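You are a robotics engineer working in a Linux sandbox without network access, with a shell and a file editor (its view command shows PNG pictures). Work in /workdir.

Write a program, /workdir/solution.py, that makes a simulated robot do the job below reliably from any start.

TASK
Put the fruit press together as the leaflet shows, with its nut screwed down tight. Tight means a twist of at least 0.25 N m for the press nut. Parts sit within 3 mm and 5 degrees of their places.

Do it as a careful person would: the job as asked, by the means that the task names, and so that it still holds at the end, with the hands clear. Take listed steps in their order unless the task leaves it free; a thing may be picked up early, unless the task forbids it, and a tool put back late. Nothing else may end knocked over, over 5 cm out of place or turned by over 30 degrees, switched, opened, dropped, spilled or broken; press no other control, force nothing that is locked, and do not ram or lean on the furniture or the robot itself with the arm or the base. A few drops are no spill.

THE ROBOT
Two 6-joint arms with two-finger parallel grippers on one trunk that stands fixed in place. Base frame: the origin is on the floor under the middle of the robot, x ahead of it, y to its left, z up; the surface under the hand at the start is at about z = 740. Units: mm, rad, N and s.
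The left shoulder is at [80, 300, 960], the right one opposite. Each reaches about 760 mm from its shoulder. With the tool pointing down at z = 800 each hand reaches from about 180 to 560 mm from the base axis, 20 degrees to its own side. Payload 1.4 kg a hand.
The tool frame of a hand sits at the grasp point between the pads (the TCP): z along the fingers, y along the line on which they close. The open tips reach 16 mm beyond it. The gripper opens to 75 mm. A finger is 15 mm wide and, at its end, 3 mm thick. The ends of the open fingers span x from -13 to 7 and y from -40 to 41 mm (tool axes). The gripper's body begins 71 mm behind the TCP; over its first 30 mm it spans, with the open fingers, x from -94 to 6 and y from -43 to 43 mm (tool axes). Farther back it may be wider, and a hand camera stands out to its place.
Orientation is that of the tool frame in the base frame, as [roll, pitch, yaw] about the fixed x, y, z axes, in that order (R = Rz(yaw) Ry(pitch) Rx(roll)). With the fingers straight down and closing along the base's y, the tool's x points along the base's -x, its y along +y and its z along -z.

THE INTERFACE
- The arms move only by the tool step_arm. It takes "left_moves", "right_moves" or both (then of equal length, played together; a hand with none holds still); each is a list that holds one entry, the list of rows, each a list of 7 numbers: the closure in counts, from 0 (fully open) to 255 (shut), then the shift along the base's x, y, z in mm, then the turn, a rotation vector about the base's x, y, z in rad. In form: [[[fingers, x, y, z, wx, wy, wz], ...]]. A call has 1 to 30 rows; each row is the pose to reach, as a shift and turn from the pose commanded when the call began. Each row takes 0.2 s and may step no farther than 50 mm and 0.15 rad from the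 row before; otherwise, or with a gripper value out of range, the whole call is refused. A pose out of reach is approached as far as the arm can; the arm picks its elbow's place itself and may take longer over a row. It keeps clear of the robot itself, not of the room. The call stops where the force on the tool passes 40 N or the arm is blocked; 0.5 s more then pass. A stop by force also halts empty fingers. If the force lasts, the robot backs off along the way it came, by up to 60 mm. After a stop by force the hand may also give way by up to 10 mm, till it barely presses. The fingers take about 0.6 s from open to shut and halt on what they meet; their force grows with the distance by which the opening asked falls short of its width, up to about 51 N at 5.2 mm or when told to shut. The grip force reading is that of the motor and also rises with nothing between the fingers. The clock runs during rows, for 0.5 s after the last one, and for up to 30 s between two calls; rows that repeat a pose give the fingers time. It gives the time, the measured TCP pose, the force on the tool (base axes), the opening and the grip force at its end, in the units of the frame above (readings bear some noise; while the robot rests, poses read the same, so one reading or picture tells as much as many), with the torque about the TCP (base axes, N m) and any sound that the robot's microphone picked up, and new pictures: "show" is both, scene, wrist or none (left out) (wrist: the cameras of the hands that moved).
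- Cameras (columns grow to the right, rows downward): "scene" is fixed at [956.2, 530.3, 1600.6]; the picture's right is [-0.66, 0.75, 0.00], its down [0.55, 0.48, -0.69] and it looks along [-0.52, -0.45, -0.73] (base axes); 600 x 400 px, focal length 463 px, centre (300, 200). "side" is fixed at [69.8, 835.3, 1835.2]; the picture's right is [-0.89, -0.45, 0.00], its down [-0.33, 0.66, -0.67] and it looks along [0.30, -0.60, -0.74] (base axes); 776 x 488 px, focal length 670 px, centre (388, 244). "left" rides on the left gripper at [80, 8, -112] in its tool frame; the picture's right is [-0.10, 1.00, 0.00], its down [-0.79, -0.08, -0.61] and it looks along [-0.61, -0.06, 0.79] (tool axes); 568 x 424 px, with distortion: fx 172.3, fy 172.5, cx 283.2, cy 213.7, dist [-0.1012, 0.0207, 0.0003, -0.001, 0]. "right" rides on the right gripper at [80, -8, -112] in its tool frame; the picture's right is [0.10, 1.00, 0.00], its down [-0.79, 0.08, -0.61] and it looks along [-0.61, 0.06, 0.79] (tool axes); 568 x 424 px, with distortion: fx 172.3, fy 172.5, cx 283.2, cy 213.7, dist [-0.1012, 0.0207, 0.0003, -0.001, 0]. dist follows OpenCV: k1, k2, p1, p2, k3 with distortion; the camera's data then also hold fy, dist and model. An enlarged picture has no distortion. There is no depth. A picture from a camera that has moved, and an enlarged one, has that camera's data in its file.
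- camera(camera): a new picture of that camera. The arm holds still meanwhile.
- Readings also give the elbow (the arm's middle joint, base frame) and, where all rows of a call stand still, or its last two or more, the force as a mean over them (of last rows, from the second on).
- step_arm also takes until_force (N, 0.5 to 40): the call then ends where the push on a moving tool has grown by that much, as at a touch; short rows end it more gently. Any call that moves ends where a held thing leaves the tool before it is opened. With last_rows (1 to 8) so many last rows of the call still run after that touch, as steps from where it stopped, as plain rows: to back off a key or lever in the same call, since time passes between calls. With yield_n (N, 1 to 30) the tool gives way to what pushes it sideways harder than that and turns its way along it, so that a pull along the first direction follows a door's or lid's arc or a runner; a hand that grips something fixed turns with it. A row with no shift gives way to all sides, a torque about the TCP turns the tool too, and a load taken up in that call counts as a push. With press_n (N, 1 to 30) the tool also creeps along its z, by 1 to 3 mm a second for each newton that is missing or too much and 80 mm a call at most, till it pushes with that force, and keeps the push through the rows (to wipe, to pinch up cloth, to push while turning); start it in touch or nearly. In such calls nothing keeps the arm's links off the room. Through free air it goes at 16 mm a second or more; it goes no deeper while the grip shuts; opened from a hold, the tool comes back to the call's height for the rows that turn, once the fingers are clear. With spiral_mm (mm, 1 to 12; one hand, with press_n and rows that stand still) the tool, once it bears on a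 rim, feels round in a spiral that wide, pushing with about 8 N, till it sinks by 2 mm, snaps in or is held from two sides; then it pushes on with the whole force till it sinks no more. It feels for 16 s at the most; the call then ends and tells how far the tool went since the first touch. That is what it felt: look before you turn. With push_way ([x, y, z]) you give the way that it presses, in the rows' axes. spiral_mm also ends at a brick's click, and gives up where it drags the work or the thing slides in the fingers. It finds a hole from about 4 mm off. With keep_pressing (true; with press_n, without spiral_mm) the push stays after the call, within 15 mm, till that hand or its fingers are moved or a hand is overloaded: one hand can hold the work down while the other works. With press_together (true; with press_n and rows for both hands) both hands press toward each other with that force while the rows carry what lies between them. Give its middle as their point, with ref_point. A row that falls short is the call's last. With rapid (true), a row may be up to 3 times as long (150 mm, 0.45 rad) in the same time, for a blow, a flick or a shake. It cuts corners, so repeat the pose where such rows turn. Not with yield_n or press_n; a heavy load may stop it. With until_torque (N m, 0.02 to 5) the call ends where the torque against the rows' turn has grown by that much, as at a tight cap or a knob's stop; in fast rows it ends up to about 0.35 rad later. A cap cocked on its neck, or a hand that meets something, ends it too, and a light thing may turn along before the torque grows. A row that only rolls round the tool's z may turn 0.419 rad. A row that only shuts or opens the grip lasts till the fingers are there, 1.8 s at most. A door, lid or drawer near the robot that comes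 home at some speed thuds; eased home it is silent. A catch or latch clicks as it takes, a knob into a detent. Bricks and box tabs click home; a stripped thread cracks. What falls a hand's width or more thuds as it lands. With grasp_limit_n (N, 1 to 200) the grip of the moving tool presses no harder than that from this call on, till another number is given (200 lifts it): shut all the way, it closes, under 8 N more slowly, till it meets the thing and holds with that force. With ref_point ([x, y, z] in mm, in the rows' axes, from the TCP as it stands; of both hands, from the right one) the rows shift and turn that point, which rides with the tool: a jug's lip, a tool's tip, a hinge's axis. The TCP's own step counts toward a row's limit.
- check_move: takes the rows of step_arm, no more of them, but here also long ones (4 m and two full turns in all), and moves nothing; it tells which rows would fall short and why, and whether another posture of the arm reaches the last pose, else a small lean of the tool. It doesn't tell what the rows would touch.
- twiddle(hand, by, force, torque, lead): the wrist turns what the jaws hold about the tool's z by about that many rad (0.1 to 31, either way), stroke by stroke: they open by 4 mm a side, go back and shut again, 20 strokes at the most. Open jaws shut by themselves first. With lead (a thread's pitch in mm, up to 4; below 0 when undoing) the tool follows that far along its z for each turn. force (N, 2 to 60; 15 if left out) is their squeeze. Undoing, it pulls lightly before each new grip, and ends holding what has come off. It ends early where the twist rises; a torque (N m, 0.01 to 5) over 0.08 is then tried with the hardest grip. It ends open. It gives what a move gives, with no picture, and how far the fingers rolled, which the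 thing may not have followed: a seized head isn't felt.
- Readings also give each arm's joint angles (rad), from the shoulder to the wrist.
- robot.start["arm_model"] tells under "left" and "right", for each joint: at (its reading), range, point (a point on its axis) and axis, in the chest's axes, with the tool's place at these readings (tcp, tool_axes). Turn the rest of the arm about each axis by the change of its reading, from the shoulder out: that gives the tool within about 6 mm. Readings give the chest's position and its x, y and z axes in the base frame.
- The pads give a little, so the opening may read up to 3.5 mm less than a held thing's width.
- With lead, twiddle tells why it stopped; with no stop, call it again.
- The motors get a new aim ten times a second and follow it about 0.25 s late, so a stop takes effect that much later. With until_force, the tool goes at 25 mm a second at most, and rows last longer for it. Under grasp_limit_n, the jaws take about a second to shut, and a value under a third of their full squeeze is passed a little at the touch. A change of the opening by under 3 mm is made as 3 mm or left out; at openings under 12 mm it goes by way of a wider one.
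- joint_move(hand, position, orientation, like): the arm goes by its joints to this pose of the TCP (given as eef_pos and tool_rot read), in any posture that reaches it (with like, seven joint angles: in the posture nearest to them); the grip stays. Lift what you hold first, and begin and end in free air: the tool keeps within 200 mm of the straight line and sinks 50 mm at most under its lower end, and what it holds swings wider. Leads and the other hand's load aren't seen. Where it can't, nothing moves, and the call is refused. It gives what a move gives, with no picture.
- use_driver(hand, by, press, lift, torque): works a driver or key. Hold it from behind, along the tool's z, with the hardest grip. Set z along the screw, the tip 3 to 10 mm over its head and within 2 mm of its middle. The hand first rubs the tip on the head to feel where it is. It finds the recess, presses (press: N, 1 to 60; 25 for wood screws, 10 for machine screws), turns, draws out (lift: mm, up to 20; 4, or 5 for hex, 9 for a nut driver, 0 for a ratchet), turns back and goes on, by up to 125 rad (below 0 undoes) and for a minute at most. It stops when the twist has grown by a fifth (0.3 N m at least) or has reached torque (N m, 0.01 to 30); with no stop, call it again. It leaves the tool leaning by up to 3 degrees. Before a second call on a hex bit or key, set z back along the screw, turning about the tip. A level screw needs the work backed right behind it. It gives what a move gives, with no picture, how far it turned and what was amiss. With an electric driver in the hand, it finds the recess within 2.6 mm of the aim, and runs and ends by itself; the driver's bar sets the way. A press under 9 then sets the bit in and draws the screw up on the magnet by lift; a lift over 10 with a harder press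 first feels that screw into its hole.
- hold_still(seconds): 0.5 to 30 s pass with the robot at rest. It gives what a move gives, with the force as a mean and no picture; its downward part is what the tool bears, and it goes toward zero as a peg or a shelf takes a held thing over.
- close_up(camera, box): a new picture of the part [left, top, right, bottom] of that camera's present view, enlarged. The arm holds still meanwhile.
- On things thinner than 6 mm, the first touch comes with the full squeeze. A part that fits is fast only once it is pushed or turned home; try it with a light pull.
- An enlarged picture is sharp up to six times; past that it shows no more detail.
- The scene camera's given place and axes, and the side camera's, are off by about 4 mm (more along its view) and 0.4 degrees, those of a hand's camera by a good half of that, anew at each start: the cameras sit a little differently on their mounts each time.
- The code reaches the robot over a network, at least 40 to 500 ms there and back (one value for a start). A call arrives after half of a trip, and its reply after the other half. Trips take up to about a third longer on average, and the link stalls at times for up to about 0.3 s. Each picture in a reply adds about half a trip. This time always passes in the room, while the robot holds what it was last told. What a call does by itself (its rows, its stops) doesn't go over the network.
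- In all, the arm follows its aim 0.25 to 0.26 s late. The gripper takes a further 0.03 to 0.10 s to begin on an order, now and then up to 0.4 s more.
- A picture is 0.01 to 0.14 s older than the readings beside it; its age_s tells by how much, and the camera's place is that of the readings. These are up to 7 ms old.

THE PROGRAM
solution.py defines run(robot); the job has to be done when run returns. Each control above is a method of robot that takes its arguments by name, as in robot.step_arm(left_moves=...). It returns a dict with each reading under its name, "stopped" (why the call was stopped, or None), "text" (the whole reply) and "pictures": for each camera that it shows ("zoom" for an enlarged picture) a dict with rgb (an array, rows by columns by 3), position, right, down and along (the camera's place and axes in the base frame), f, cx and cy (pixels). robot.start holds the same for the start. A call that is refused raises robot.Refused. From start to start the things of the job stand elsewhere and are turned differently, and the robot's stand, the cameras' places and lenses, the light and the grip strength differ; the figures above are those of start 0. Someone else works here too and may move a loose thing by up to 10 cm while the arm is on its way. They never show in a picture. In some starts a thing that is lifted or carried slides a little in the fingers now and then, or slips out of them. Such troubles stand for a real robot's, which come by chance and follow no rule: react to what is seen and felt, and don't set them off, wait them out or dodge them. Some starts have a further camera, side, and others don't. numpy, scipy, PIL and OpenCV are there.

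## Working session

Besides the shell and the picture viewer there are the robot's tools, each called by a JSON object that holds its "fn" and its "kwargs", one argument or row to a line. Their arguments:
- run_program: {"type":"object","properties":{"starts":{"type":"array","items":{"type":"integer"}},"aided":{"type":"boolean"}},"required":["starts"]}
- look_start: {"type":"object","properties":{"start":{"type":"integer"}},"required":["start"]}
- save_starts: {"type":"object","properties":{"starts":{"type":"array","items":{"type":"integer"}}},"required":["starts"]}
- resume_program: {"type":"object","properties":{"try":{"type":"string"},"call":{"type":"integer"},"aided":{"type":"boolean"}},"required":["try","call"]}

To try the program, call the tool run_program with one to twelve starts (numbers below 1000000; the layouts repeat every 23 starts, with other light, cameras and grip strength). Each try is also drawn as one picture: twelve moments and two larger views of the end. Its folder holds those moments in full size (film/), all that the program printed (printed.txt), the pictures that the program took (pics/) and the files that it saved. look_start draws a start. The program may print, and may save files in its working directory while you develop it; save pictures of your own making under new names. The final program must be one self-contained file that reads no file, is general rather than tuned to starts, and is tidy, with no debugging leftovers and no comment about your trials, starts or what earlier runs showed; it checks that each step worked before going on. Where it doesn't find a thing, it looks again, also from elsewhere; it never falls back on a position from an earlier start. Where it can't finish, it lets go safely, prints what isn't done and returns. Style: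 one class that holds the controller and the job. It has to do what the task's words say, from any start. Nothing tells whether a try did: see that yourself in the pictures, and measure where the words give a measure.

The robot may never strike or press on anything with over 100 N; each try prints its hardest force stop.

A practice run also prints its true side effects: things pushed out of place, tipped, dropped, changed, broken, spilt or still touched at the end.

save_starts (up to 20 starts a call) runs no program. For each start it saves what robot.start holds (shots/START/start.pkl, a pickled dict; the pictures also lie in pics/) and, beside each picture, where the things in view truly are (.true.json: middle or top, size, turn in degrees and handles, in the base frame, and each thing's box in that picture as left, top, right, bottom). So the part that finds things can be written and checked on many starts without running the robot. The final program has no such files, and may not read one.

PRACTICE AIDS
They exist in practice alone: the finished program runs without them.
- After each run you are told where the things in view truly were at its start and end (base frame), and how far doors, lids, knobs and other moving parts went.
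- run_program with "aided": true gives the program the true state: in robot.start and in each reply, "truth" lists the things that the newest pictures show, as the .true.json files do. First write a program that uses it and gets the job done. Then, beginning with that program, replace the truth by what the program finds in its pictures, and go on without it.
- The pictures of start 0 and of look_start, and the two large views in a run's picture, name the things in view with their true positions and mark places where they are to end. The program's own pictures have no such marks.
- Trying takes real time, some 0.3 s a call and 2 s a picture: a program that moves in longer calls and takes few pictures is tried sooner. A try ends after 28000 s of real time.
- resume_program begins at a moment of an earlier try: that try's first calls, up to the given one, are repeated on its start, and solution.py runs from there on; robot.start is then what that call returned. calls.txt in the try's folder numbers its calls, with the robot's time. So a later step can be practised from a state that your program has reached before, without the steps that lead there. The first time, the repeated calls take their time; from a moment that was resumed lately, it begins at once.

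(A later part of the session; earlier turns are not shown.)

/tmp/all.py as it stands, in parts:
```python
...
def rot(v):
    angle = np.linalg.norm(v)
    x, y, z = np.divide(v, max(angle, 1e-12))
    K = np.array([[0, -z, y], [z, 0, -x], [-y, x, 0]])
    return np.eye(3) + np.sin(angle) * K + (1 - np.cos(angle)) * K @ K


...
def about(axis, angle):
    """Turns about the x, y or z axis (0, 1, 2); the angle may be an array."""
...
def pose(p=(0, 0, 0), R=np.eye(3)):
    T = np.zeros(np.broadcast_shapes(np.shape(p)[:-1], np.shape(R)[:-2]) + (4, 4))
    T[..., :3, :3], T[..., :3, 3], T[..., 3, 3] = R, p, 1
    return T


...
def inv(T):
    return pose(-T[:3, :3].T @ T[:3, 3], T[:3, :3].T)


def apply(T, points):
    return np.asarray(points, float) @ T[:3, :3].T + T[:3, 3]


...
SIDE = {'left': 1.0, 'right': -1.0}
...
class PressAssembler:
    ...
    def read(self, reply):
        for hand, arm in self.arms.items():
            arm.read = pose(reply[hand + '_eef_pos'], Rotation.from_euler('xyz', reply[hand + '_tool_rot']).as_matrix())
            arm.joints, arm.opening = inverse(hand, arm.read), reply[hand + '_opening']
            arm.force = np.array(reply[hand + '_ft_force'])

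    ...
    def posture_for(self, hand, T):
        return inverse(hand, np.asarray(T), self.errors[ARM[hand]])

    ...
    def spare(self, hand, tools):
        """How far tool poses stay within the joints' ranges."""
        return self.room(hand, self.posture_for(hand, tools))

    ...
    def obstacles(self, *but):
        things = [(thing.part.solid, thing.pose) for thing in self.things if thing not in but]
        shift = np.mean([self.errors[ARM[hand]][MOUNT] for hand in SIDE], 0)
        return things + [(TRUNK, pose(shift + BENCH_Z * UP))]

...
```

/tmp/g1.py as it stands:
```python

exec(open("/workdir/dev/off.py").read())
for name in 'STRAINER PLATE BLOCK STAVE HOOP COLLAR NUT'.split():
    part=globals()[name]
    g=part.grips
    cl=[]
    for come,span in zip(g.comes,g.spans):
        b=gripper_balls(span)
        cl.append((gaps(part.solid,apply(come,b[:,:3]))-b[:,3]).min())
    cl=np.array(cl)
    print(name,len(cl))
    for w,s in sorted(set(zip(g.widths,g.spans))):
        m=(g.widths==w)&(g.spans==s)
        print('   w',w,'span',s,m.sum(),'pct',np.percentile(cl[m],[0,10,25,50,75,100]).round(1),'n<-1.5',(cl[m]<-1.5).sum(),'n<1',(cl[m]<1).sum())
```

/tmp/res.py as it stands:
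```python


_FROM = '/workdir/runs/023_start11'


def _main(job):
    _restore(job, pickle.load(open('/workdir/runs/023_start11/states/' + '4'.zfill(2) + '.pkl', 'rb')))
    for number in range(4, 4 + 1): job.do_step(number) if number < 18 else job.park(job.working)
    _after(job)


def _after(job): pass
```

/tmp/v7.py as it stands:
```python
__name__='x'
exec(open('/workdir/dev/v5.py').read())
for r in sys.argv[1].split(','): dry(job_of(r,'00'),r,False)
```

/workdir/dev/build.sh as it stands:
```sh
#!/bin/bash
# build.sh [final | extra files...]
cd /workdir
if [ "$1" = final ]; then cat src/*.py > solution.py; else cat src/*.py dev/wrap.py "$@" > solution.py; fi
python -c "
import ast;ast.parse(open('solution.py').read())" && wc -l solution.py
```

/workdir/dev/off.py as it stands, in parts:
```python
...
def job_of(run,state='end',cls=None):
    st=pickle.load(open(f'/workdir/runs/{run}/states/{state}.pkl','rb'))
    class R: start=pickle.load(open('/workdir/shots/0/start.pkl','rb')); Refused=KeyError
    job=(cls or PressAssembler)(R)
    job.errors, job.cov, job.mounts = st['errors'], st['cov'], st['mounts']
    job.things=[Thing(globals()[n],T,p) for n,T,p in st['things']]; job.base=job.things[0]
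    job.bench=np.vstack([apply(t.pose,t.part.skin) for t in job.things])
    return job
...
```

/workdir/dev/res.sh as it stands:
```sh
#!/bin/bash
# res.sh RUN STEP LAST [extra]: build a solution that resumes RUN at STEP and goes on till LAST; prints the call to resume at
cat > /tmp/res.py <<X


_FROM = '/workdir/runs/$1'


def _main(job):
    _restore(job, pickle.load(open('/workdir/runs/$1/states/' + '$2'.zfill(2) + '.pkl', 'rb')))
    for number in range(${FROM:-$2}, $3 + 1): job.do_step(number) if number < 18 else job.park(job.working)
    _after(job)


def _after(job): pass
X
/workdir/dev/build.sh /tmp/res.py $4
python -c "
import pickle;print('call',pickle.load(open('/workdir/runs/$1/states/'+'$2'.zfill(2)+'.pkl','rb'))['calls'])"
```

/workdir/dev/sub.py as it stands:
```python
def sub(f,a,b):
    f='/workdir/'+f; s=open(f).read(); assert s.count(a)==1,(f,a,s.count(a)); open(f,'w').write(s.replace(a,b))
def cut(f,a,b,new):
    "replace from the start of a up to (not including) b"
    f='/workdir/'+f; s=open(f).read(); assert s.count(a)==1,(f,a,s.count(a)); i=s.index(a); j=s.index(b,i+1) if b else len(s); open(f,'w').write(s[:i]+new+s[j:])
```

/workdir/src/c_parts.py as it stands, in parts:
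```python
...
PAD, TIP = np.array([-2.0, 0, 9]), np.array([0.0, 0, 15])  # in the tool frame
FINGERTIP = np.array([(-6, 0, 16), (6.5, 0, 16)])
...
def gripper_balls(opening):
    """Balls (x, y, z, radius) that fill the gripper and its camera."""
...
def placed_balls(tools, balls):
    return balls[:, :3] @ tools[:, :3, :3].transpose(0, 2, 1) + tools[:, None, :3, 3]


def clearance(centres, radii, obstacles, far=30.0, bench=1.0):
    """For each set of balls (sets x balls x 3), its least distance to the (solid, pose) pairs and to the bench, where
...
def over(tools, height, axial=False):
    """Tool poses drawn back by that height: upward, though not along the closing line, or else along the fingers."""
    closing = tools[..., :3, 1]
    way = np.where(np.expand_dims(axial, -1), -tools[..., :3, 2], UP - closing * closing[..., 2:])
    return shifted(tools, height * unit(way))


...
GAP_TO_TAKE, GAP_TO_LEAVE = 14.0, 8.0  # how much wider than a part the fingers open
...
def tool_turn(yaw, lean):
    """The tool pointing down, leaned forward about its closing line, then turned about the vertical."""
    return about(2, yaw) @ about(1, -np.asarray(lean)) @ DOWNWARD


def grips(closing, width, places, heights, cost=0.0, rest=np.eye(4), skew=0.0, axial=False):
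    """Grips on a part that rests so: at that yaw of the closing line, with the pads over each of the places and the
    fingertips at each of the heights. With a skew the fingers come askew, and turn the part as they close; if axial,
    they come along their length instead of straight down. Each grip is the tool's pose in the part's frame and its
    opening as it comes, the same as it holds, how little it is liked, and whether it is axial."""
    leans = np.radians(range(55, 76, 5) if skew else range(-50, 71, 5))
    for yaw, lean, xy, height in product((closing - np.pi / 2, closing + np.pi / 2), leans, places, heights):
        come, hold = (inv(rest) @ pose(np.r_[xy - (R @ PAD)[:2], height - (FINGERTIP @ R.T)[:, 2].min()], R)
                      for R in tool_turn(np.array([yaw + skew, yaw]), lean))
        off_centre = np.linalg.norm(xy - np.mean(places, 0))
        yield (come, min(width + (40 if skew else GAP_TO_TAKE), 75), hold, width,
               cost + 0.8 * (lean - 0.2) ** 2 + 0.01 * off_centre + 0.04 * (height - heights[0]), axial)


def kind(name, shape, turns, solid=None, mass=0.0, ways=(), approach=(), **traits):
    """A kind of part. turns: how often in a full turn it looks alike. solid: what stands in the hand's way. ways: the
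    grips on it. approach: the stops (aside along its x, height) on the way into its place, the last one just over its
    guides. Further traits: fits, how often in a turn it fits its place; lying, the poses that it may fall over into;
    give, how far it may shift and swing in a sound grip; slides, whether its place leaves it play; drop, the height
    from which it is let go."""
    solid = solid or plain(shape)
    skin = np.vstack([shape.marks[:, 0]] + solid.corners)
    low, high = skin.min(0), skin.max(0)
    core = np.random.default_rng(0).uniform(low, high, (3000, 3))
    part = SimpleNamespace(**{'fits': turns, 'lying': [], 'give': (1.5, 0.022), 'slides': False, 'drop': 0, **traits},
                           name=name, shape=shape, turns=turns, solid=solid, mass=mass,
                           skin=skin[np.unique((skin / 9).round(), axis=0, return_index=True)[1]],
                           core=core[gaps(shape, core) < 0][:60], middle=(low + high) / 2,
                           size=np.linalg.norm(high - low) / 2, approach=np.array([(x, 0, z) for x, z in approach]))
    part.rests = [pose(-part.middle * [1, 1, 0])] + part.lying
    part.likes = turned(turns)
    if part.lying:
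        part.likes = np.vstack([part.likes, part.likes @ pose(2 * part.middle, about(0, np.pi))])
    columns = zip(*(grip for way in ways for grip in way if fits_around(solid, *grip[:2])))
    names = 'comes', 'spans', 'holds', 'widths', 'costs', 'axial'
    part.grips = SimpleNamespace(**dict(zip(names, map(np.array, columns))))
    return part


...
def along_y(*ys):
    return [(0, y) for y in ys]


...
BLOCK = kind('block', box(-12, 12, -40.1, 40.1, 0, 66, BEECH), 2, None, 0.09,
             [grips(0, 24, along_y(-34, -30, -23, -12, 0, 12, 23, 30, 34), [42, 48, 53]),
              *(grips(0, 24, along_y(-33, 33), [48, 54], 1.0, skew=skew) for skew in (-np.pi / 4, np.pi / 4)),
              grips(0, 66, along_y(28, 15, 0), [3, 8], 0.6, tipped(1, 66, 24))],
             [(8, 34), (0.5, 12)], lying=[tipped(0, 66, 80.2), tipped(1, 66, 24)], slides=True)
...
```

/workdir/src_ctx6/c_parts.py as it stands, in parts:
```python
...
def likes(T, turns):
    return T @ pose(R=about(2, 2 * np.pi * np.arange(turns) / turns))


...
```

```bash
cd /workdir && head -70 runs/024_start11/log.txt | grep -v "fit BASE" | cut -c1-210
```

```text
   0.0     0  === STEP 4 after call 131
   0.0     0  do_step 4
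   0.0     0   choose (block[731.3 235.9 740.0 y-11.4 t0.0]) ([0.0 -25.5 67.0 y-90.0 t0.0])
   0.0     0    relay {block left merit 0.00 w24/38 lean -50 pad [  0. -34.  50.] [731.3 235.9 740.0 y-11.4 t0.0] -> [-0.0 -25.5 67.0 y-90.0 t0.0]} ways ways
   0.0     0     -> {block left merit 0.00 w24/38 lean -50 pad [  0. -34.  50.] [731.3 235.9 740.0 y-11.4 t0.0] -> [-0.0 -25.5 67.0 y-90.0 t0.0]}
   0.0     0    TROUBLE no hand can bring the block to its place
   0.0     0   free_hand
 249.6     2    . call 133 l 3 miss [ 0.32 -1.01  0.62] F [-1.  -0.1 -1.5] open 43.4
 249.6     2   hunt block[731.3 235.9 740.0 y-11.4 t0.0] [0.0 -25.5 67.0 y-90.0 t0.0]
 249.6     2    travel left [621.9 172.1 969.6 y-153.4 t137.0]
 254.3     7     . call 134 l 20 miss [-0.37 -0.95 -2.4 ] F [-5.6  2.8 -2.2] open 75.0
 254.3     8    travel left [626.5 306.5 969.6 y142.4 t137.0]
 258.1    11     . call 136 l 14 miss [-0.65  1.33  1.08] F [-3.9 -1.3 -1.4] open 75.0
 258.1    12    make_out block[731.3 235.9 740.0 y-11.4 t0.0] (v1 v2 v3) <(2466, 3)> ([731.3 235.9 740.0 y-11.4 t0.0] [456.4 349.7 807.0 y-44.9 t0.0])
 258.1    15     fit BLOCK (v1 v2 v3) sup 0.81 n 445 [0.7 0.3 -1.7 | 0.4 -0.8 -0.2] [732.0 236.2 738.3 y-11.7 t0.9] TRUE-EST [-1.57 -0.    1.72] yaw -12.0 tilt 0
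 258.1    15     fit BLOCK (v1 v2 v3) sup 0.00 n 0 [0.0 0.0 0.0 | 0.0 0.0 0.0] [456.4 349.7 807.0 y-44.9 t0.0] TRUE-EST [-35.41  36.31   0.  ] yaw -45.0 tilt 0
 258.1    15     fit BLOCK (v1 v2 v3) sup 0.81 n 445 [-0.0 -1.3 -1.7 | 0.4 -0.8 3.3] [732.0 236.2 738.3 y168.3 t0.9] TRUE-EST [-1.58 -0.01  1.72] yaw -12.0 tilt 0
 258.1    15     fit BLOCK (v1 v2 v3) sup 0.81 n 445 [7.0 -8.3 -1.7 | 0.3 -0.8 18.1] [731.9 236.3 738.3 y168.1 t0.8] TRUE-EST [-1.51 -0.07  1.68] yaw -12.0 tilt 0
 258.1    16     fit BLOCK (v1 v2 v3) sup 0.81 n 445 [-7.1 5.7 -1.7 | 0.1 -0.8 18.1] [732.1 236.1 738.3 y168.1 t0.9] TRUE-EST [-1.58  0.01  1.73] yaw -12.0 tilt 0
 258.1    16     fit BLOCK (v1 v2 v3) sup 0.81 n 446 [-6.9 -1.2 -1.8 | 0.7 -0.8 -26.3] [732.2 236.3 738.2 y-11.3 t1.0] TRUE-EST [-1.67  0.02  1.84] yaw -12.0 tilt 0
 258.1    16     fit BLOCK (v1 v2 v3) sup 0.40 n 431 [1.7 1.6 -0.0 | -0.1 -2.5 4.4] [721.7 196.6 780.1 y169.4 t89.6] TRUE-EST [ 2.25  6.97 -7.33] yaw -12.0 tilt 0
 258.1    16     fit BLOCK (v1 v2 v3) sup 0.36 n 432 [0.3 -1.2 -0.5 | -0.5 -2.3 1.7] [723.8 211.5 779.6 y166.7 t89.9] TRUE-EST [-1.4  -7.65 -6.64] yaw -12.0 tilt 0
 258.1    16     fit BLOCK (v1 v2 v3) sup 0.23 n 432 [0.7 3.5 -0.1 | -0.2 -0.2 -3.2] [713.6 262.3 780.0 y11.8 t89.8] TRUE-EST [ 9.65  6.05 -7.12] yaw -12.0 tilt 0
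 258.1    16     fit BLOCK (v1 v2 v3) sup 0.26 n 429 [-0.2 -0.4 -2.1 | -0.0 0.6 1.0] [704.7 212.0 778.0 y151.0 t90.3] TRUE-EST [ 9.31 -4.92 -4.8 ] yaw -12.0 tilt 0
 258.1    16     fit BLOCK (v1 v2 v3) sup 0.32 n 488 [-1.6 2.6 1.9 | -0.3 -2.0 2.6] [783.6 224.6 753.9 y-7.2 t92.0] TRUE-EST [-21.35   4.34  20.25] yaw -12.0 tilt 0
 258.1    17     fit BLOCK (v1 v2 v3) sup 0.28 n 488 [4.3 -1.0 -0.5 | -0.2 0.6 1.8] [749.1 190.5 751.5 y-157.5 t90.4] TRUE-EST [-26.6   13.33  21.7 ] yaw -12.0 tilt 0
 258.1    17     fit BLOCK (v1 v2 v3) sup 0.21 n 489 [-2.9 -2.4 1.6 | -1.1 -1.2 -0.8] [789.3 247.8 753.6 y-42.6 t91.4] TRUE-EST [-27.56 -20.84  20.21] yaw -12.0 tilt 0
 258.1    17     fit BLOCK (v1 v2 v3) sup 0.47 n 199 [-0.9 -3.0 0.2 | 1.1 -1.0 2.2] [616.1 104.9 752.2 y47.7 t88.5] TRUE-EST [ 91.51 106.88  19.98] yaw -12.0 tilt 0
 258.1    17     fit BLOCK (v1 v2 v3) sup 0.35 n 448 [2.9 -9.6 -5.9 | -1.0 -2.5 -10.3] [745.3 261.0 773.9 y153.4 t85.4] TRUE-EST [ 0.16  4.   -3.54] yaw -12.0 tilt 0
 258.1    17     fit BLOCK (v1 v2 v3) sup 0.81 n 445 [4.7 3.2 -0.7 | 6.2 13.6 0.6] [731.1 235.7 804.3 y168.4 t179.0] TRUE-EST [-1.59 -0.    1.74] yaw -12.0 tilt 0
 258.1    17     fit BLOCK (v1 v2 v3) sup 0.81 n 446 [-9.5 -7.2 -8.9 | -6.5 11.2 0.2] [732.2 236.4 738.3 y168.4 t1.1] TRUE-EST [-1.62 -0.06  1.72] yaw -12.0 tilt 0
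 258.1    17     fit BLOCK (v1 v2 v3) sup 0.39 n 450 [-4.4 6.0 -8.0 | 3.8 6.9 -6.6] [716.0 208.5 780.6 y154.2 t105.1] TRUE-EST [-2.38  0.18  0.97] yaw -12.0 tilt 0
 258.1    18     fit BLOCK (v1 v2 v3) sup 0.36 n 461 [1.8 2.6 0.3 | -3.3 0.3 -1.2] [736.6 222.0 748.0 y-23.2 t23.3] TRUE-EST [-0.24  2.63 -5.34] yaw -12.0 tilt 0
 258.1    18     fit BLOCK (v1 v2 v3) sup 0.36 n 461 [-2.9 -9.8 5.7 | 4.2 0.3 -3.6] [724.5 245.9 808.1 y-23.1 t156.3] TRUE-EST [-0.7   1.83 -4.83] yaw -12.0 tilt 0
 258.1    18     fit BLOCK (v1 v2 v3) sup 0.23 n 440 [0.6 11.4 2.3 | -2.2 4.9 -5.0] [733.3 211.0 768.6 y-11.1 t69.4] TRUE-EST [-4.29 -5.92 -7.26] yaw -12.0 tilt 0
 258.1    18     fit BLOCK (v1 v2 v3) sup 0.23 n 459 [-4.7 -1.8 -0.9 | -6.5 13.1 -12.3] [720.4 202.7 774.9 y-21.5 t89.8] TRUE-EST [-2.46  2.59 -2.03] yaw -12.0 tilt 0
 258.1    18     -> True
 258.1    18   choose (block[732.0 236.2 738.3 y-11.7 t0.9]) ([0.0 -25.5 67.0 y-90.0 t0.0])
 258.1    18    relay {block left merit 0.00 w24/38 lean -50 pad [  0. -34.  50.] [732.0 236.2 738.3 y-11.7 t0.9] -> [-0.0 -25.5 67.0 y-90.0 t0.0]} ways ways
 258.1    18     -> {block left merit 0.00 w24/38 lean -50 pad [  0. -34.  50.] [732.0 236.2 738.3 y-11.7 t0.9] -> [-0.0 -25.5 67.0 y-90.0 t0.0]}
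 258.1    18    TROUBLE no hand can bring the block to its place
 258.1    18   free_hand
 266.9    27    . call 140 l 3 miss [ 0.32 -0.59 -2.94] F [-4.1  0.5 -2.1] open 75.0
 266.9    27   hunt block[732.0 236.2 738.3 y-11.7 t0.9] [0.0 -25.5 67.0 y-90.0 t0.0]
 266.9    27    travel left [622.2 172.2 969.6 y-153.4 t137.0]
 270.3    30     . call 141 l 14 miss [-0.2  -2.82 -3.2 ] F [-3.7  1.9 -1.1] open 75.0
 270.3    32    travel left [626.7 306.6 969.6 y142.5 t137.0]
 274.0    36     . call 143 l 14 miss [-0.44  0.92  0.57] F [-0.8  0.4 -1. ] open 75.0
 274.0    37    make_out block[732.0 236.2 738.3 y-11.7 t0.9] (v4 v5 v6) <(2466, 3)> ([732.0 236.2 738.3 y-11.7 t0.9] [456.4 349.7 807.0 y-44.9 t0.0])
 274.0    40     fit BLOCK (v4 v5 v6) sup 0.80 n 445 [0.1 -0.4 0.8 | 0.1 -0.2 -0.0] [732.1 235.9 739.1 y-11.7 t1.1] TRUE-EST [-1.57  0.42  0.93] yaw -12.0 tilt 0
 274.0    40     fit BLOCK (v4 v5 v6) sup 0.00 n 0 [0.0 0.0 0.0 | 0.0 0.0 0.0] [456.4 349.7 807.0 y-44.9 t0.0] TRUE-EST [-35.41  36.31   0.  ] yaw -45.0 tilt 0
 274.0    40     fit BLOCK (v4 v5 v6) sup 0.80 n 445 [-0.0 -1.7 -0.9 | 0.4 -0.9 3.3] [732.0 235.8 739.1 y168.3 t1.0] TRUE-EST [-1.55  0.42  0.9 ] yaw -12.0 tilt 0
 274.0    41     fit BLOCK (v4 v5 v6) sup 0.80 n 445 [-7.1 5.3 -0.9 | 0.2 -1.0 18.1] [732.1 235.8 739.1 y168.1 t1.0] TRUE-EST [-1.56  0.44  0.91] yaw -12.0 tilt 0
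 274.0    41     fit BLOCK (v4 v5 v6) sup 0.80 n 445 [7.0 -8.7 -0.9 | 0.3 -0.9 18.1] [732.0 235.9 739.1 y168.1 t0.9] TRUE-EST [-1.5   0.39  0.87] yaw -12.0 tilt 0
 274.0    41     fit BLOCK (v4 v5 v6) sup 0.66 n 447 [-9.8 1.7 -1.3 | 0.8 -1.0 -25.2] [732.8 235.7 738.7 y-10.2 t1.3] TRUE-EST [-2.16  0.66  1.29] yaw -12.0 tilt 0
 274.0    41     fit BLOCK (v4 v5 v6) sup 0.38 n 431 [1.3 0.6 0.9 | 0.3 -2.8 4.5] [721.4 195.6 781.0 y169.5 t89.1] TRUE-EST [ 2.65  7.91 -8.52] yaw -12.0 tilt 0
 274.0    41     fit BLOCK (v4 v5 v6) sup 0.35 n 432 [0.1 -1.5 0.4 | -0.5 -2.4 1.6] [723.6 211.2 780.5 y166.5 t89.9] TRUE-EST [-1.3  -7.27 -7.61] yaw -12.0 tilt 0
 274.0    41     fit BLOCK (v4 v5 v6) sup 0.23 n 432 [1.3 3.1 -0.1 | -0.0 -0.1 -3.6] [714.3 261.9 780.0 y11.4 t89.9] TRUE-EST [ 9.2   6.5  -7.07] yaw -12.0 tilt 0
 274.0    41     fit BLOCK (v4 v5 v6) sup 0.25 n 377 [-0.3 -0.9 -1.7 | 0.0 0.9 1.5] [704.7 211.5 778.4 y151.5 t90.4] TRUE-EST [ 9.59 -4.54 -5.18] yaw -12.0 tilt 0
 274.0    42     fit BLOCK (v4 v5 v6) sup 0.31 n 487 [-1.7 2.2 2.7 | -0.1 -1.9 2.7] [783.5 224.1 754.7 y-0.9 t91.8] TRUE-EST [-21.29   4.84  19.37] yaw -12.0 tilt 0
 274.0    42     fit BLOCK (v4 v5 v6) sup 0.28 n 487 [4.4 -1.4 0.5 | -0.0 0.3 2.1] [749.1 190.1 752.5 y-177.8 t90.1] TRUE-EST [-26.52  13.7   20.58] yaw -12.0 tilt 0
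 274.0    42     fit BLOCK (v4 v5 v6) sup 0.21 n 489 [-2.9 -3.1 2.3 | -1.0 -0.9 -1.1] [789.3 247.1 754.3 y-48.6 t91.2] TRUE-EST [-27.62 -20.3   19.4 ] yaw -12.0 tilt 0
 274.0    42     fit BLOCK (v4 v5 v6) sup 0.36 n 189 [-1.0 1.2 1.2 | -0.3 -0.1 -3.2] [616.0 109.1 753.2 y-77.3 t90.1] TRUE-EST [ 89.38 104.95  19.88] yaw -12.0 tilt 0
 274.0    42     fit BLOCK (v4 v5 v6) sup 0.35 n 448 [3.0 -5.6 -5.2 | 6.1 -5.3 -7.5] [745.4 260.6 773.8 y153.5 t84.5] TRUE-EST [ 0.12  4.32 -3.95] yaw -12.0 tilt 0
 274.0    42     fit BLOCK (v4 v5 v6) sup 0.50 n 414 [-5.5 1.7 -8.7 | 9.7 10.7 7.9] [735.2 233.3 740.1 y166.0 t5.4] TRUE-EST [-2.76  0.79  0.04] yaw -12.0 tilt 0
 274.0    42     fit BLOCK (v4 v5 v6) sup 0.39 n 459 [-3.9 5.3 -10.8 | 12.2 6.0 -5.2] [715.5 208.1 782.0 y154.2 t105.7] TRUE-EST [-2.03  0.78 -0.12] yaw -12.0 tilt 0
```

View /workdir/runs/024_start11/film.png

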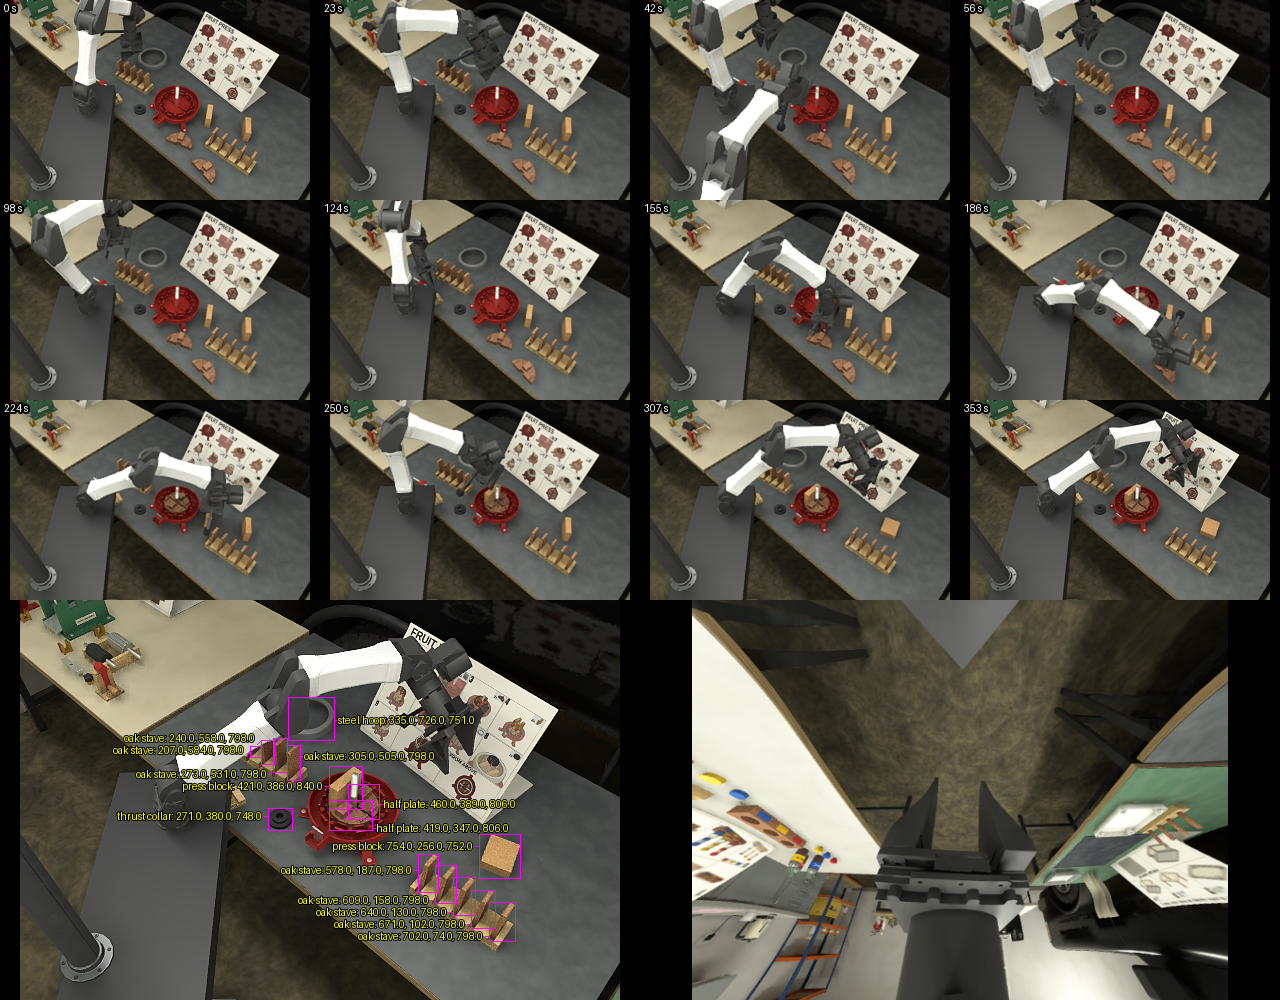

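```bash
cd /workdir && grep -n -A16 " take {" runs/024_start11/log.txt | grep -v "fit BASE" | cut -c1-190 | head -24; cat > /tmp/g4.py <<'E'
exec(open('/workdir/dev/off.py').read())
J=job_of('023_start11','04')
th=[t for t in J.things if t.part is BLOCK and not t.placed][0]
g=BLOCK.grips
for hand in SIDE:
  for T in th.pose@BLOCK.likes[:2]:
    for i in np.nonzero(g.spans==64)[0]:
        tools=np.array([over(T@g.comes[i],h) for h in (0,20,40)])
        sp=J.spare(hand,tools).min(); b=gripper_balls(64)
        cl=clearance(placed_balls(tools,b),b[:,3],J.obstacles(th),5,bench=4).min()
        if sp>-0.3: print(hand,apply(g.comes[i],PAD),(T@g.comes[i])[:3,2],'spare %.2f clear %.1f'%(sp,cl),J.posture_for(hand,tools[0]))
E
python /tmp/g4.py
```

```text
81: 274.0    43   take {block left merit 1.64 w24/64 lean 55 pad [ 0. 33. 59.] [732.1 235.9 739.1 y168.3 t1.1] -> [-0.0 -25.5 67.0 y90.0 t0.0]}
82- 274.0    43    travel left [717.2 198.4 841.0 y-146.5 t123.9]
83- 285.4    53     . call 146 l 21 miss [ 2.02 -0.54  0.05] F [-6.   2.4  0.1] open 64.0
84- 285.4    54    fit BLOCK (v7) sup 0.69 n 149 [1.6 0.5 0.1 | 0.2 -0.5 0.4] [733.7 236.3 739.2 y168.8 t1.6] TRUE-EST [-2.87  0.05  0.8 ] yaw -12.0 tilt 0
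85- 286.6    55    . call 148 l 1 miss [-0.74  0.23  1.21] F [ 6.9 -3.  -0.6] open 64.0
86- 288.0    57    . call 149 l 4 miss [-0.03 -1.39 -3.32] F [ 1.2 -0.6  0.3] open 64.0
87- 289.7    58    TROUBLE the fingers missed the block
88- 289.7    58   free_hand
89- 292.3    60    . call 152 l 4 miss [-1.12  0.38 -4.49] F [ 0.6 -0.5 -1.4] open 9.9
90- 292.3    60   hunt block[733.7 236.3 739.2 y168.8 t1.6] [0.0 -25.5 67.0 y-90.0 t0.0]
91- 292.3    60    travel left [623.3 172.2 969.6 y-153.4 t137.0]
92- 295.6    64     . call 153 l 13 miss [-1.08  0.72  7.08] F [-1.1  0.5  0.6] open 75.0
94- 295.6    65    travel left [627.8 306.6 969.6 y142.5 t137.0]
95- 299.4    68     . call 155 l 14 miss [-0.13  1.25 -3.58] F [ 1.6 -0.3  0.7] open 75.0
97- 299.4    70    make_out block[733.7 236.3 739.2 y168.8 t1.6] (v8 v9 v10) <(2463, 3)> ([733.7 236.3 739.2 y168.8 t1.6] [456.4 349.7 807.0 y-44.9 t0.0])
left [  0.   -33.    58.98] [ 0.68  0.45 -0.57] spare -0.10 clear -0.4 [-0.28  1.37  0.53  0.49  0.68  0.6 ]
left [  0.   -33.    64.98] [ 0.68  0.45 -0.57] spare -0.15 clear -0.4 [-0.28  1.36  0.52  0.51  0.68  0.6 ]
left [  0.   -33.    58.86] [ 0.72  0.48 -0.5 ] spare 0.23 clear -1.8 [-0.3   1.28  0.77  0.26  0.73  0.55]
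left [  0.   -33.    64.86] [ 0.72  0.48 -0.5 ] spare 0.22 clear -0.9 [-0.3   1.27  0.77  0.27  0.73  0.55]
left [  0.   -33.    58.66] [ 0.76  0.5  -0.42] spare 0.40 clear -15.4 [-0.31  1.25  0.92  0.05  0.79  0.49]
left [  0.   -33.    64.66] [ 0.76  0.5  -0.42] spare 0.39 clear -9.4 [-0.31  1.23  0.92  0.06  0.79  0.49]
left [  0.   -33.    58.38] [ 0.78  0.52 -0.34] spare 0.52 clear -18.8 [-0.33  1.24  1.02 -0.15  0.84  0.42]
left [  0.   -33.    64.38] [ 0.78  0.52 -0.34] spare 0.52 clear -18.8 [-0.33  1.22  1.02 -0.14  0.84  0.42]
left [  0.   -33.    58.02] [ 0.8   0.53 -0.26] spare 0.59 clear -56.4 [-0.34  1.25  1.09 -0.35  0.88  0.33]
left [  0.   -33.    64.02] [ 0.8   0.53 -0.26] spare 0.60 clear -32.4 [-0.34  1.23  1.1  -0.34  0.88  0.33]
left [ 0.   33.   58.98] [ 0.45 -0.68 -0.57] spare -0.26 clear 5.0 [ 0.11  1.5   0.24  0.82 -0.82 -0.84]
left [ 0.   33.   64.98] [ 0.45 -0.68 -0.57] spare -0.26 clear 5.0 [ 0.11  1.49  0.24  0.83 -0.82 -0.84]
left [ 0.   33.   58.86] [ 0.48 -0.72 -0.5 ] spare -0.26 clear 5.0 [ 0.13  1.53  0.24  0.72 -0.89 -0.79]
left [ 0.   33.   64.86] [ 0.48 -0.72 -0.5 ] spare -0.26 clear 5.0 [ 0.13  1.52  0.24  0.73 -0.89 -0.79]
left [ 0.   33.   58.66] [ 0.5  -0.76 -0.42] spare -0.26 clear 5.0 [ 0.14  1.56  0.24  0.6  -0.96 -0.73]
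left [ 0.   33.   64.66] [ 0.5  -0.76 -0.42] spare -0.26 clear 5.0 [ 0.14  1.55  0.24  0.61 -0.96 -0.73]
left [ 0.   33.   58.38] [ 0.52 -0.78 -0.34] spare -0.26 clear -3.5 [ 0.16  1.59  0.24  0.46 -1.03 -0.64]
left [ 0.   33.   64.38] [ 0.52 -0.78 -0.34] spare -0.26 clear 5.0 [ 0.16  1.58  0.24  0.47 -1.03 -0.64]
left [ 0.   33.   58.02] [ 0.53 -0.8  -0.26] spare 0.06 clear -56.4 [ 0.17  1.48  0.56  0.12 -1.08 -0.53]
left [ 0.   33.   64.02] [ 0.53 -0.8  -0.26] spare 0.07 clear -32.4 [ 0.17  1.46  0.57  0.12 -1.08 -0.53]
left [ 0.   33.   58.98] [ 0.68  0.45 -0.57] spare -0.10 clear -0.4 [-0.28  1.37  0.53  0.49  0.68  0.6 ]
left [ 0.   33.   64.98] [ 0.68  0.45 -0.57] spare -0.15 clear -0.4 [-0.28  1.36  0.52  0.51  0.68  0.6 ]
left [ 0.   33.   58.86] [ 0.72  0.48 -0.5 ] spare 0.23 clear -1.8 [-0.3   1.28  0.77  0.26  0.73  0.55]
left [ 0.   33.   64.86] [ 0.72  0.48 -0.5 ] spare 0.22 clear -0.9 [-0.3   1.27  0.77  0.27  0.73  0.55]
left [ 0.   33.   58.66] [ 0.76  0.5  -0.42] spare 0.40 clear -15.4 [-0.31  1.25  0.92  0.05  0.79  0.49]
left [ 0.   33.   64.66] [ 0.76  0.5  -0.42] spare 0.39 clear -9.4 [-0.31  1.23  0.92  0.06  0.79  0.49]
left [ 0.   33.   58.38] [ 0.78  0.52 -0.34] spare 0.52 clear -18.8 [-0.33  1.24  1.02 -0.15  0.84  0.42]
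left [ 0.   33.   64.38] [ 0.78  0.52 -0.34] spare 0.52 clear -18.8 [-0.33  1.22  1.02 -0.14  0.84  0.42]
left [ 0.   33.   58.02] [ 0.8   0.53 -0.26] spare 0.59 clear -56.4 [-0.34  1.25  1.09 -0.35  0.88  0.33]
left [ 0.   33.   64.02] [ 0.8   0.53 -0.26] spare 0.60 clear -32.4 [-0.34  1.23  1.1  -0.34  0.88  0.33]
left [  0.   -33.    58.98] [ 0.45 -0.68 -0.57] spare -0.26 clear 5.0 [ 0.11  1.5   0.24  0.82 -0.82 -0.84]
left [  0.   -33.    64.98] [ 0.45 -0.68 -0.57] spare -0.26 clear 5.0 [ 0.11  1.49  0.24  0.83 -0.82 -0.84]
left [  0.   -33.    58.86] [ 0.48 -0.72 -0.5 ] spare -0.26 clear 5.0 [ 0.13  1.53  0.24  0.72 -0.89 -0.79]
left [  0.   -33.    64.86] [ 0.48 -0.72 -0.5 ] spare -0.26 clear 5.0 [ 0.13  1.52  0.24  0.73 -0.89 -0.79]
left [  0.   -33.    58.66] [ 0.5  -0.76 -0.42] spare -0.26 clear 5.0 [ 0.14  1.56  0.24  0.6  -0.96 -0.73]
left [  0.   -33.    64.66] [ 0.5  -0.76 -0.42] spare -0.26 clear 5.0 [ 0.14  1.55  0.24  0.61 -0.96 -0.73]
left [  0.   -33.    58.38] [ 0.52 -0.78 -0.34] spare -0.26 clear -3.5 [ 0.16  1.59  0.24  0.46 -1.03 -0.64]
left [  0.   -33.    64.38] [ 0.52 -0.78 -0.34] spare -0.26 clear 5.0 [ 0.16  1.58  0.24  0.47 -1.03 -0.64]
left [  0.   -33.    58.02] [ 0.53 -0.8  -0.26] spare 0.06 clear -56.4 [ 0.17  1.48  0.56  0.12 -1.08 -0.53]
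left [  0.   -33.    64.02] [ 0.53 -0.8  -0.26] spare 0.07 clear -32.4 [ 0.17  1.46  0.57  0.12 -1.08 -0.53]
right [  0.   -33.    58.98] [ 0.68  0.45 -0.57] spare -0.26 clear -0.4 [ 0.66  1.55  0.24  0.4  -0.06 -0.04]
right [  0.   -33.    64.98] [ 0.68  0.45 -0.57] spare -0.26 clear -0.4 [ 0.66  1.54  0.24  0.41 -0.06 -0.04]
right [  0.   -33.    58.86] [ 0.72  0.48 -0.5 ] spare -0.26 clear -1.8 [ 0.66  1.57  0.24  0.28 -0.06 -0.04]
right [  0.   -33.    64.86] [ 0.72  0.48 -0.5 ] spare -0.26 clear -0.9 [ 0.66  1.56  0.24  0.29 -0.06 -0.04]
right [  0.   -33.    58.66] [ 0.76  0.5  -0.42] spare -0.26 clear -15.4 [ 0.66  1.6   0.24  0.17 -0.07 -0.03]
right [  0.   -33.    64.66] [ 0.76  0.5  -0.42] spare -0.26 clear -9.4 [ 0.66  1.59  0.24  0.18 -0.07 -0.03]
right [  0.   -33.    58.38] [ 0.78  0.52 -0.34] spare -0.26 clear -18.8 [ 0.66  1.63  0.24  0.05 -0.07 -0.03]
right [  0.   -33.    64.38] [ 0.78  0.52 -0.34] spare -0.26 clear -18.8 [ 0.66  1.62  0.24  0.06 -0.07 -0.03]
right [  0.   -33.    58.02] [ 0.8   0.53 -0.26] spare -0.26 clear -56.4 [ 0.66  1.67  0.24 -0.08 -0.07 -0.02]
right [  0.   -33.    64.02] [ 0.8   0.53 -0.26] spare -0.26 clear -32.4 [ 0.66  1.66  0.24 -0.06 -0.07 -0.02]
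right [ 0.   33.   58.98] [ 0.45 -0.68 -0.57] spare -0.26 clear 5.0 [ 0.83  1.52  0.24  1.71 -0.92 -1.98]
right [ 0.   33.   64.98] [ 0.45 -0.68 -0.57] spare -0.26 clear 5.0 [ 0.83  1.52  0.24  1.72 -0.92 -1.98]
right [ 0.   33.   58.86] [ 0.48 -0.72 -0.5 ] spare -0.28 clear 5.0 [ 0.84  1.54  0.24  1.78 -0.99 -2.05]
right [ 0.   33.   64.86] [ 0.48 -0.72 -0.5 ] spare -0.28 clear 5.0 [ 0.84  1.53  0.24  1.78 -0.99 -2.05]
right [  0.   -33.    58.98] [-0.45  0.68 -0.57] spare -0.26 clear 5.0 [0.5  1.51 0.24 1.5  0.96 1.71]
right [  0.   -33.    64.98] [-0.45  0.68 -0.57] spare -0.26 clear 5.0 [0.5  1.51 0.24 1.51 0.96 1.71]
right [  0.   -33.    58.86] [-0.48  0.72 -0.5 ] spare -0.26 clear 5.0 [0.49 1.53 0.24 1.54 1.04 1.76]
right [  0.   -33.    64.86] [-0.48  0.72 -0.5 ] spare -0.26 clear 5.0 [0.49 1.52 0.24 1.54 1.04 1.76]
right [  0.   -33.    58.66] [-0.5   0.76 -0.42] spare -0.26 clear 5.0 [0.48 1.54 0.24 1.58 1.12 1.82]
right [  0.   -33.    64.66] [-0.5   0.76 -0.42] spare -0.26 clear 5.0 [0.48 1.54 0.24 1.59 1.12 1.82]
right [  0.   -33.    58.38] [-0.52  0.78 -0.34] spare -0.26 clear -3.5 [0.47 1.56 0.24 1.65 1.2  1.9 ]
right [  0.   -33.    64.38] [-0.52  0.78 -0.34] spare -0.26 clear 5.0 [0.47 1.55 0.24 1.66 1.2  1.9 ]
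right [  0.   -33.    58.02] [-0.53  0.8  -0.26] spare -0.27 clear -56.4 [0.46 1.58 0.24 1.76 1.28 2.03]
right [  0.   -33.    64.02] [-0.53  0.8  -0.26] spare -0.27 clear -32.4 [0.46 1.57 0.24 1.77 1.28 2.03]
right [ 0.   33.   58.98] [ 0.68  0.45 -0.57] spare -0.26 clear -0.4 [ 0.66  1.55  0.24  0.4  -0.06 -0.04]
right [ 0.   33.   64.98] [ 0.68  0.45 -0.57] spare -0.26 clear -0.4 [ 0.66  1.54  0.24  0.41 -0.06 -0.04]
right [ 0.   33.   58.86] [ 0.72  0.48 -0.5 ] spare -0.26 clear -1.8 [ 0.66  1.57  0.24  0.28 -0.06 -0.04]
right [ 0.   33.   64.86] [ 0.72  0.48 -0.5 ] spare -0.26 clear -0.9 [ 0.66  1.56  0.24  0.29 -0.06 -0.04]
right [ 0.   33.   58.66] [ 0.76  0.5  -0.42] spare -0.26 clear -15.4 [ 0.66  1.6   0.24  0.17 -0.07 -0.03]
right [ 0.   33.   64.66] [ 0.76  0.5  -0.42] spare -0.26 clear -9.4 [ 0.66  1.59  0.24  0.18 -0.07 -0.03]
right [ 0.   33.   58.38] [ 0.78  0.52 -0.34] spare -0.26 clear -18.8 [ 0.66  1.63  0.24  0.05 -0.07 -0.03]
right [ 0.   33.   64.38] [ 0.78  0.52 -0.34] spare -0.26 clear -18.8 [ 0.66  1.62  0.24  0.06 -0.07 -0.03]
right [ 0.   33.   58.02] [ 0.8   0.53 -0.26] spare -0.26 clear -56.4 [ 0.66  1.67  0.24 -0.08 -0.07 -0.02]
right [ 0.   33.   64.02] [ 0.8   0.53 -0.26] spare -0.26 clear -32.4 [ 0.66  1.66  0.24 -0.06 -0.07 -0.02]
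right [ 0.   33.   58.98] [-0.45  0.68 -0.57] spare -0.26 clear 5.0 [0.5  1.51 0.24 1.5  0.96 1.71]
right [ 0.   33.   64.98] [-0.45  0.68 -0.57] spare -0.26 clear 5.0 [0.5  1.51 0.24 1.51 0.96 1.71]
right [ 0.   33.   58.86] [-0.48  0.72 -0.5 ] spare -0.26 clear 5.0 [0.49 1.53 0.24 1.54 1.04 1.76]
right [ 0.   33.   64.86] [-0.48  0.72 -0.5 ] spare -0.26 clear 5.0 [0.49 1.52 0.24 1.54 1.04 1.76]
right [ 0.   33.   58.66] [-0.5   0.76 -0.42] spare -0.26 clear 5.0 [0.48 1.54 0.24 1.58 1.12 1.82]
right [ 0.   33.   64.66] [-0.5   0.76 -0.42] spare -0.26 clear 5.0 [0.48 1.54 0.24 1.59 1.12 1.82]
right [ 0.   33.   58.38] [-0.52  0.78 -0.34] spare -0.26 clear -3.5 [0.47 1.56 0.24 1.65 1.2  1.9 ]
right [ 0.   33.   64.38] [-0.52  0.78 -0.34] spare -0.26 clear 5.0 [0.47 1.55 0.24 1.66 1.2  1.9 ]
right [ 0.   33.   58.02] [-0.53  0.8  -0.26] spare -0.27 clear -56.4 [0.46 1.58 0.24 1.76 1.28 2.03]
right [ 0.   33.   64.02] [-0.53  0.8  -0.26] spare -0.27 clear -32.4 [0.46 1.57 0.24 1.77 1.28 2.03]
right [  0.   -33.    58.98] [ 0.45 -0.68 -0.57] spare -0.26 clear 5.0 [ 0.83  1.52  0.24  1.71 -0.92 -1.98]
right [  0.   -33.    64.98] [ 0.45 -0.68 -0.57] spare -0.26 clear 5.0 [ 0.83  1.52  0.24  1.72 -0.92 -1.98]
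right [  0.   -33.    58.86] [ 0.48 -0.72 -0.5 ] spare -0.28 clear 5.0 [ 0.84  1.54  0.24  1.78 -0.99 -2.05]
right [  0.   -33.    64.86] [ 0.48 -0.72 -0.5 ] spare -0.28 clear 5.0 [ 0.84  1.53  0.24  1.78 -0.99 -2.05]
```

```bash
cd /workdir && cat > /tmp/g5.py <<'E'
exec(open('/workdir/dev/off.py').read())
J=job_of('023_start11','04')
th=[t for t in J.things if t.part is BLOCK and not t.placed][0]
out=[]
for skew,tilt in product(range(-40,41,5),range(-40,41,5)):
    best=None
    rows=[]
    for yaw,lean,y,h in product((-90,90),range(-85,86,5),(-30,-24,-18,-10,0,10,18,24,30),(50,56)):
        R=about(1,np.radians(tilt))@tool_turn(np.radians(yaw+skew),np.radians(lean))
        rows.append((pose(np.array([0,y,h])-R@PAD,R),(yaw,lean,y,h)))
    C=np.array([r[0] for r in rows]); tools=th.pose@C
    sp=np.minimum(J.spare('left',tools),J.spare('left',over(tools,30)))
    k=np.nonzero(sp>0.03)[0]
    if len(k):
        b=gripper_balls(60); cl=clearance(placed_balls(tools[k],b),b[:,3],J.obstacles(),5,bench=1)
        k2=k[cl>0.5]
        if len(k2):
            i=k2[np.argmax(sp[k2])]; out.append((np.degrees(np.arccos(abs(C[i,0,1]))),skew,tilt,len(k2),rows[i][1],sp[i],J.posture_for('left',tools[i])))
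for o in sorted(out,key=lambda o:o[0])[:22]: print('mis %.0f skew %d tilt %d n %d %s spare %.2f'%o[:6],o[6])
E
python /tmp/g5.py
```

```text
mis 31 skew -10 tilt -30 n 3 (-90, -15, 30, 50) spare 0.03 [-0.18  1.38  0.54  0.65  0.24 -1.77]
mis 32 skew -20 tilt -25 n 9 (-90, -25, 24, 56) spare 0.08 [-0.22  1.37  0.61  0.58  0.42 -1.93]
mis 33 skew -15 tilt -30 n 34 (-90, -25, 24, 50) spare 0.18 [-0.23  1.35  0.69  0.46  0.44 -1.83]
mis 35 skew 25 tilt -25 n 10 (-90, 50, -30, 56) spare 0.10 [ 0.04  1.38  0.6   0.44 -0.94 -1.19]
mis 35 skew 0 tilt -35 n 161 (90, 15, -30, 50) spare 0.27 [-0.14  1.23  0.77  0.52  0.23  1.52]
mis 35 skew -5 tilt -35 n 133 (90, 20, -30, 56) spare 0.31 [-0.17  1.21  0.81  0.47  0.33  1.45]
mis 35 skew 5 tilt -35 n 186 (-90, 15, -30, 56) spare 0.25 [-0.12  1.23  0.75  0.55 -0.31 -1.55]
mis 36 skew -20 tilt -30 n 30 (-90, -25, 24, 50) spare 0.08 [-0.22  1.29  0.85  0.33  0.42 -1.93]
mis 36 skew 20 tilt -30 n 49 (-90, 35, -30, 50) spare 0.19 [-0.02  1.3   0.69  0.49 -0.69 -1.32]
mis 36 skew 30 tilt -20 n 4 (-90, 55, -30, 56) spare 0.14 [ 0.05  1.38  0.64  0.35 -0.98 -1.03]
mis 36 skew -10 tilt -35 n 105 (90, 15, 10, 56) spare 0.27 [-0.07  1.23  0.77  0.47  0.18  1.28]
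mis 36 skew 10 tilt -35 n 219 (-90, 20, -30, 50) spare 0.29 [-0.09  1.23  0.79  0.48 -0.41 -1.47]
mis 38 skew -15 tilt -35 n 92 (90, 10, -30, 56) spare 0.24 [-0.11  1.23  0.74  0.5   0.11  1.24]
mis 38 skew 15 tilt -35 n 259 (-90, 25, -30, 50) spare 0.35 [-0.07  1.22  0.85  0.4  -0.51 -1.4 ]
mis 38 skew 25 tilt -30 n 130 (-90, 45, -30, 50) spare 0.34 [ 0.02  1.28  0.84  0.24 -0.86 -1.19]
mis 38 skew 30 tilt -25 n 34 (-90, 55, -30, 56) spare 0.35 [ 0.05  1.31  0.85  0.11 -1.   -1.01]
mis 40 skew 35 tilt -20 n 9 (-90, 45, -30, 56) spare 0.23 [ 0.    1.29  0.73  0.36 -0.77 -0.97]
mis 40 skew -20 tilt -35 n 33 (90, 10, -30, 56) spare 0.25 [-0.11  1.23  0.75  0.48  0.11  1.15]
mis 40 skew 20 tilt -35 n 307 (-90, 30, -30, 50) spare 0.42 [-0.04  1.2   0.93  0.28 -0.6  -1.3 ]
mis 40 skew 0 tilt -40 n 237 (90, 15, -30, 50) spare 0.49 [-0.14  1.15  0.99  0.29  0.22  1.52]
mis 40 skew -5 tilt -40 n 192 (90, 10, -30, 56) spare 0.47 [-0.11  1.15  0.98  0.3   0.11  1.41]
mis 40 skew 5 tilt -40 n 286 (90, 10, -30, 50) spare 0.48 [-0.11  1.16  0.98  0.31  0.12  1.59]
```

```bash
cd /workdir && python - <<'E'
exec(open('/workdir/dev/sub.py').read())
cut('src/c_parts.py','def grips(','def kind(','''def grips(closing, width, places, heights, cost=0.0, rest=np.eye(4), slant=0.0, axial=False):
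    """Grips on a part that rests so: at that yaw of the closing line, with the pads over each of the places and the
    fingertips at each of the heights. With a slant, which reaches farther, the closing line slopes and the part swings
    into line as the fingers shut; if axial, they come along their length instead of straight down. Each grip is the
    tool's pose in the part's frame and its opening as it comes, the same as it holds, how little it is liked, and
    whether it is axial."""
    leans = np.radians(range(-50, 71, 5))
    for yaw, lean, xy, height in product((closing - np.pi / 2, closing + np.pi / 2), leans, places, heights):
        R = tool_turn(yaw, lean)
        pad = np.r_[xy, height - ((FINGERTIP - PAD) @ R.T)[:, 2].min()]
        come, hold = (inv(rest) @ pose(pad, rot(a * about(2, closing)[:, 1]) @ R) @ pose(-PAD) for a in (slant, 0))
        off_centre = np.linalg.norm(xy - np.mean(places, 0))
        yield (come, min(width + GAP_TO_TAKE + 55 * abs(slant), 75), hold, width,
               cost + 0.8 * (lean - 0.2) ** 2 + 0.01 * off_centre + 0.04 * (height - heights[0]), axial)


''')
sub('src/c_parts.py',"""              *(grips(0, 24, along_y(-33, 33), [48, 54], 1.0, skew=skew) for skew in (-np.pi / 4, np.pi / 4)),
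""","""              *(grips(0, 24, along_y(-12, 0, 12), [34], 2.5 * abs(a), slant=a) for a in (-0.75, -0.6, 0.6, 0.75)),
""")
sub('src/c_parts.py',"min(width + GAP_TO_TAKE + 55 * abs(slant), 75)","round(min(width + GAP_TO_TAKE + 55 * abs(slant), 75))")
E
python /tmp/g1.py | grep -A4 "BLOCK"; python /tmp/v7.py 023_start11,021_start5,023_start2
```

```text
BLOCK 2250
   w 24 span 38 1350 pct [-0.4  7.   7.   7.   7.   7. ] n<-1.5 0 n<1 2
   w 24 span 71 300 pct [6.3 6.9 7.5 8.  8.7 9.1] n<-1.5 0 n<1 0
   w 24 span 75 300 pct [3.9 7.2 7.8 8.3 8.6 9. ] n<-1.5 0 n<1 0
   w 66 span 75 300 pct [4.5 4.5 4.5 4.5 4.5 4.5] n<-1.5 0 n<1 0
023_start11 str:l2.8/-25/3 hal:l4.1/5/24 hal:l2.7/-25/7 blo:l3.9/30/24 blo*:l3.1/30/24 blo:l3.9/30/24 sta:l4.1/10/10 sta:l4.1/10/10 sta:l4.1/25/10 sta:l4.1/25/10 sta:l4.1/10/10 sta:l4.0/45/10 sta:l3.9/10/10 sta:l2.7/70/10 sta:l3.2/60/33 sta:l3.2/65/33 hoo:l4.0/10/14 col:l4.1/10/36 nut:l4.1/10/34
021_start5 str:l3.6/-15/3 hal:l3.0/60/34 hal:l4.0/30/24 blo:l3.9/35/24 blo:l2.9/20/24 sta:l4.1/10/10 sta:l4.1/10/10 sta:l4.1/25/10 sta:l4.1/25/10 sta:l4.1/10/10 sta:l4.1/10/10 sta:l3.9/10/10 sta:l3.7/35/10 sta:l3.7/55/10 sta:l3.2/65/33 hoo:l4.0/10/14 col:l4.1/-5/36 nut:l4.1/10/34
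023_start2 str:l3.7/15/3 hal:l2.6/55/7 hal*:r3.8/15/34 hal:r4.0/30/24 blo:r3.6/40/24 blo:r3.3/55/24 sta:l3.6/60/10 sta:r3.3/65/10 sta:l3.9/35/10 sta:r3.9/40/10 sta:r4.1/35/10 sta:r3.9/50/10 sta:l3.5/35/10 sta:l3.7/35/10 sta:r3.9/35/10 sta:l4.0/30/10 hoo:l3.9/35/14 col:l3.9/50/36 nut:l4.0/40/34
```

```bash
cd /workdir && dev/res.sh 023_start11 4 4
```

```text
2015 solution.py
call 131
```

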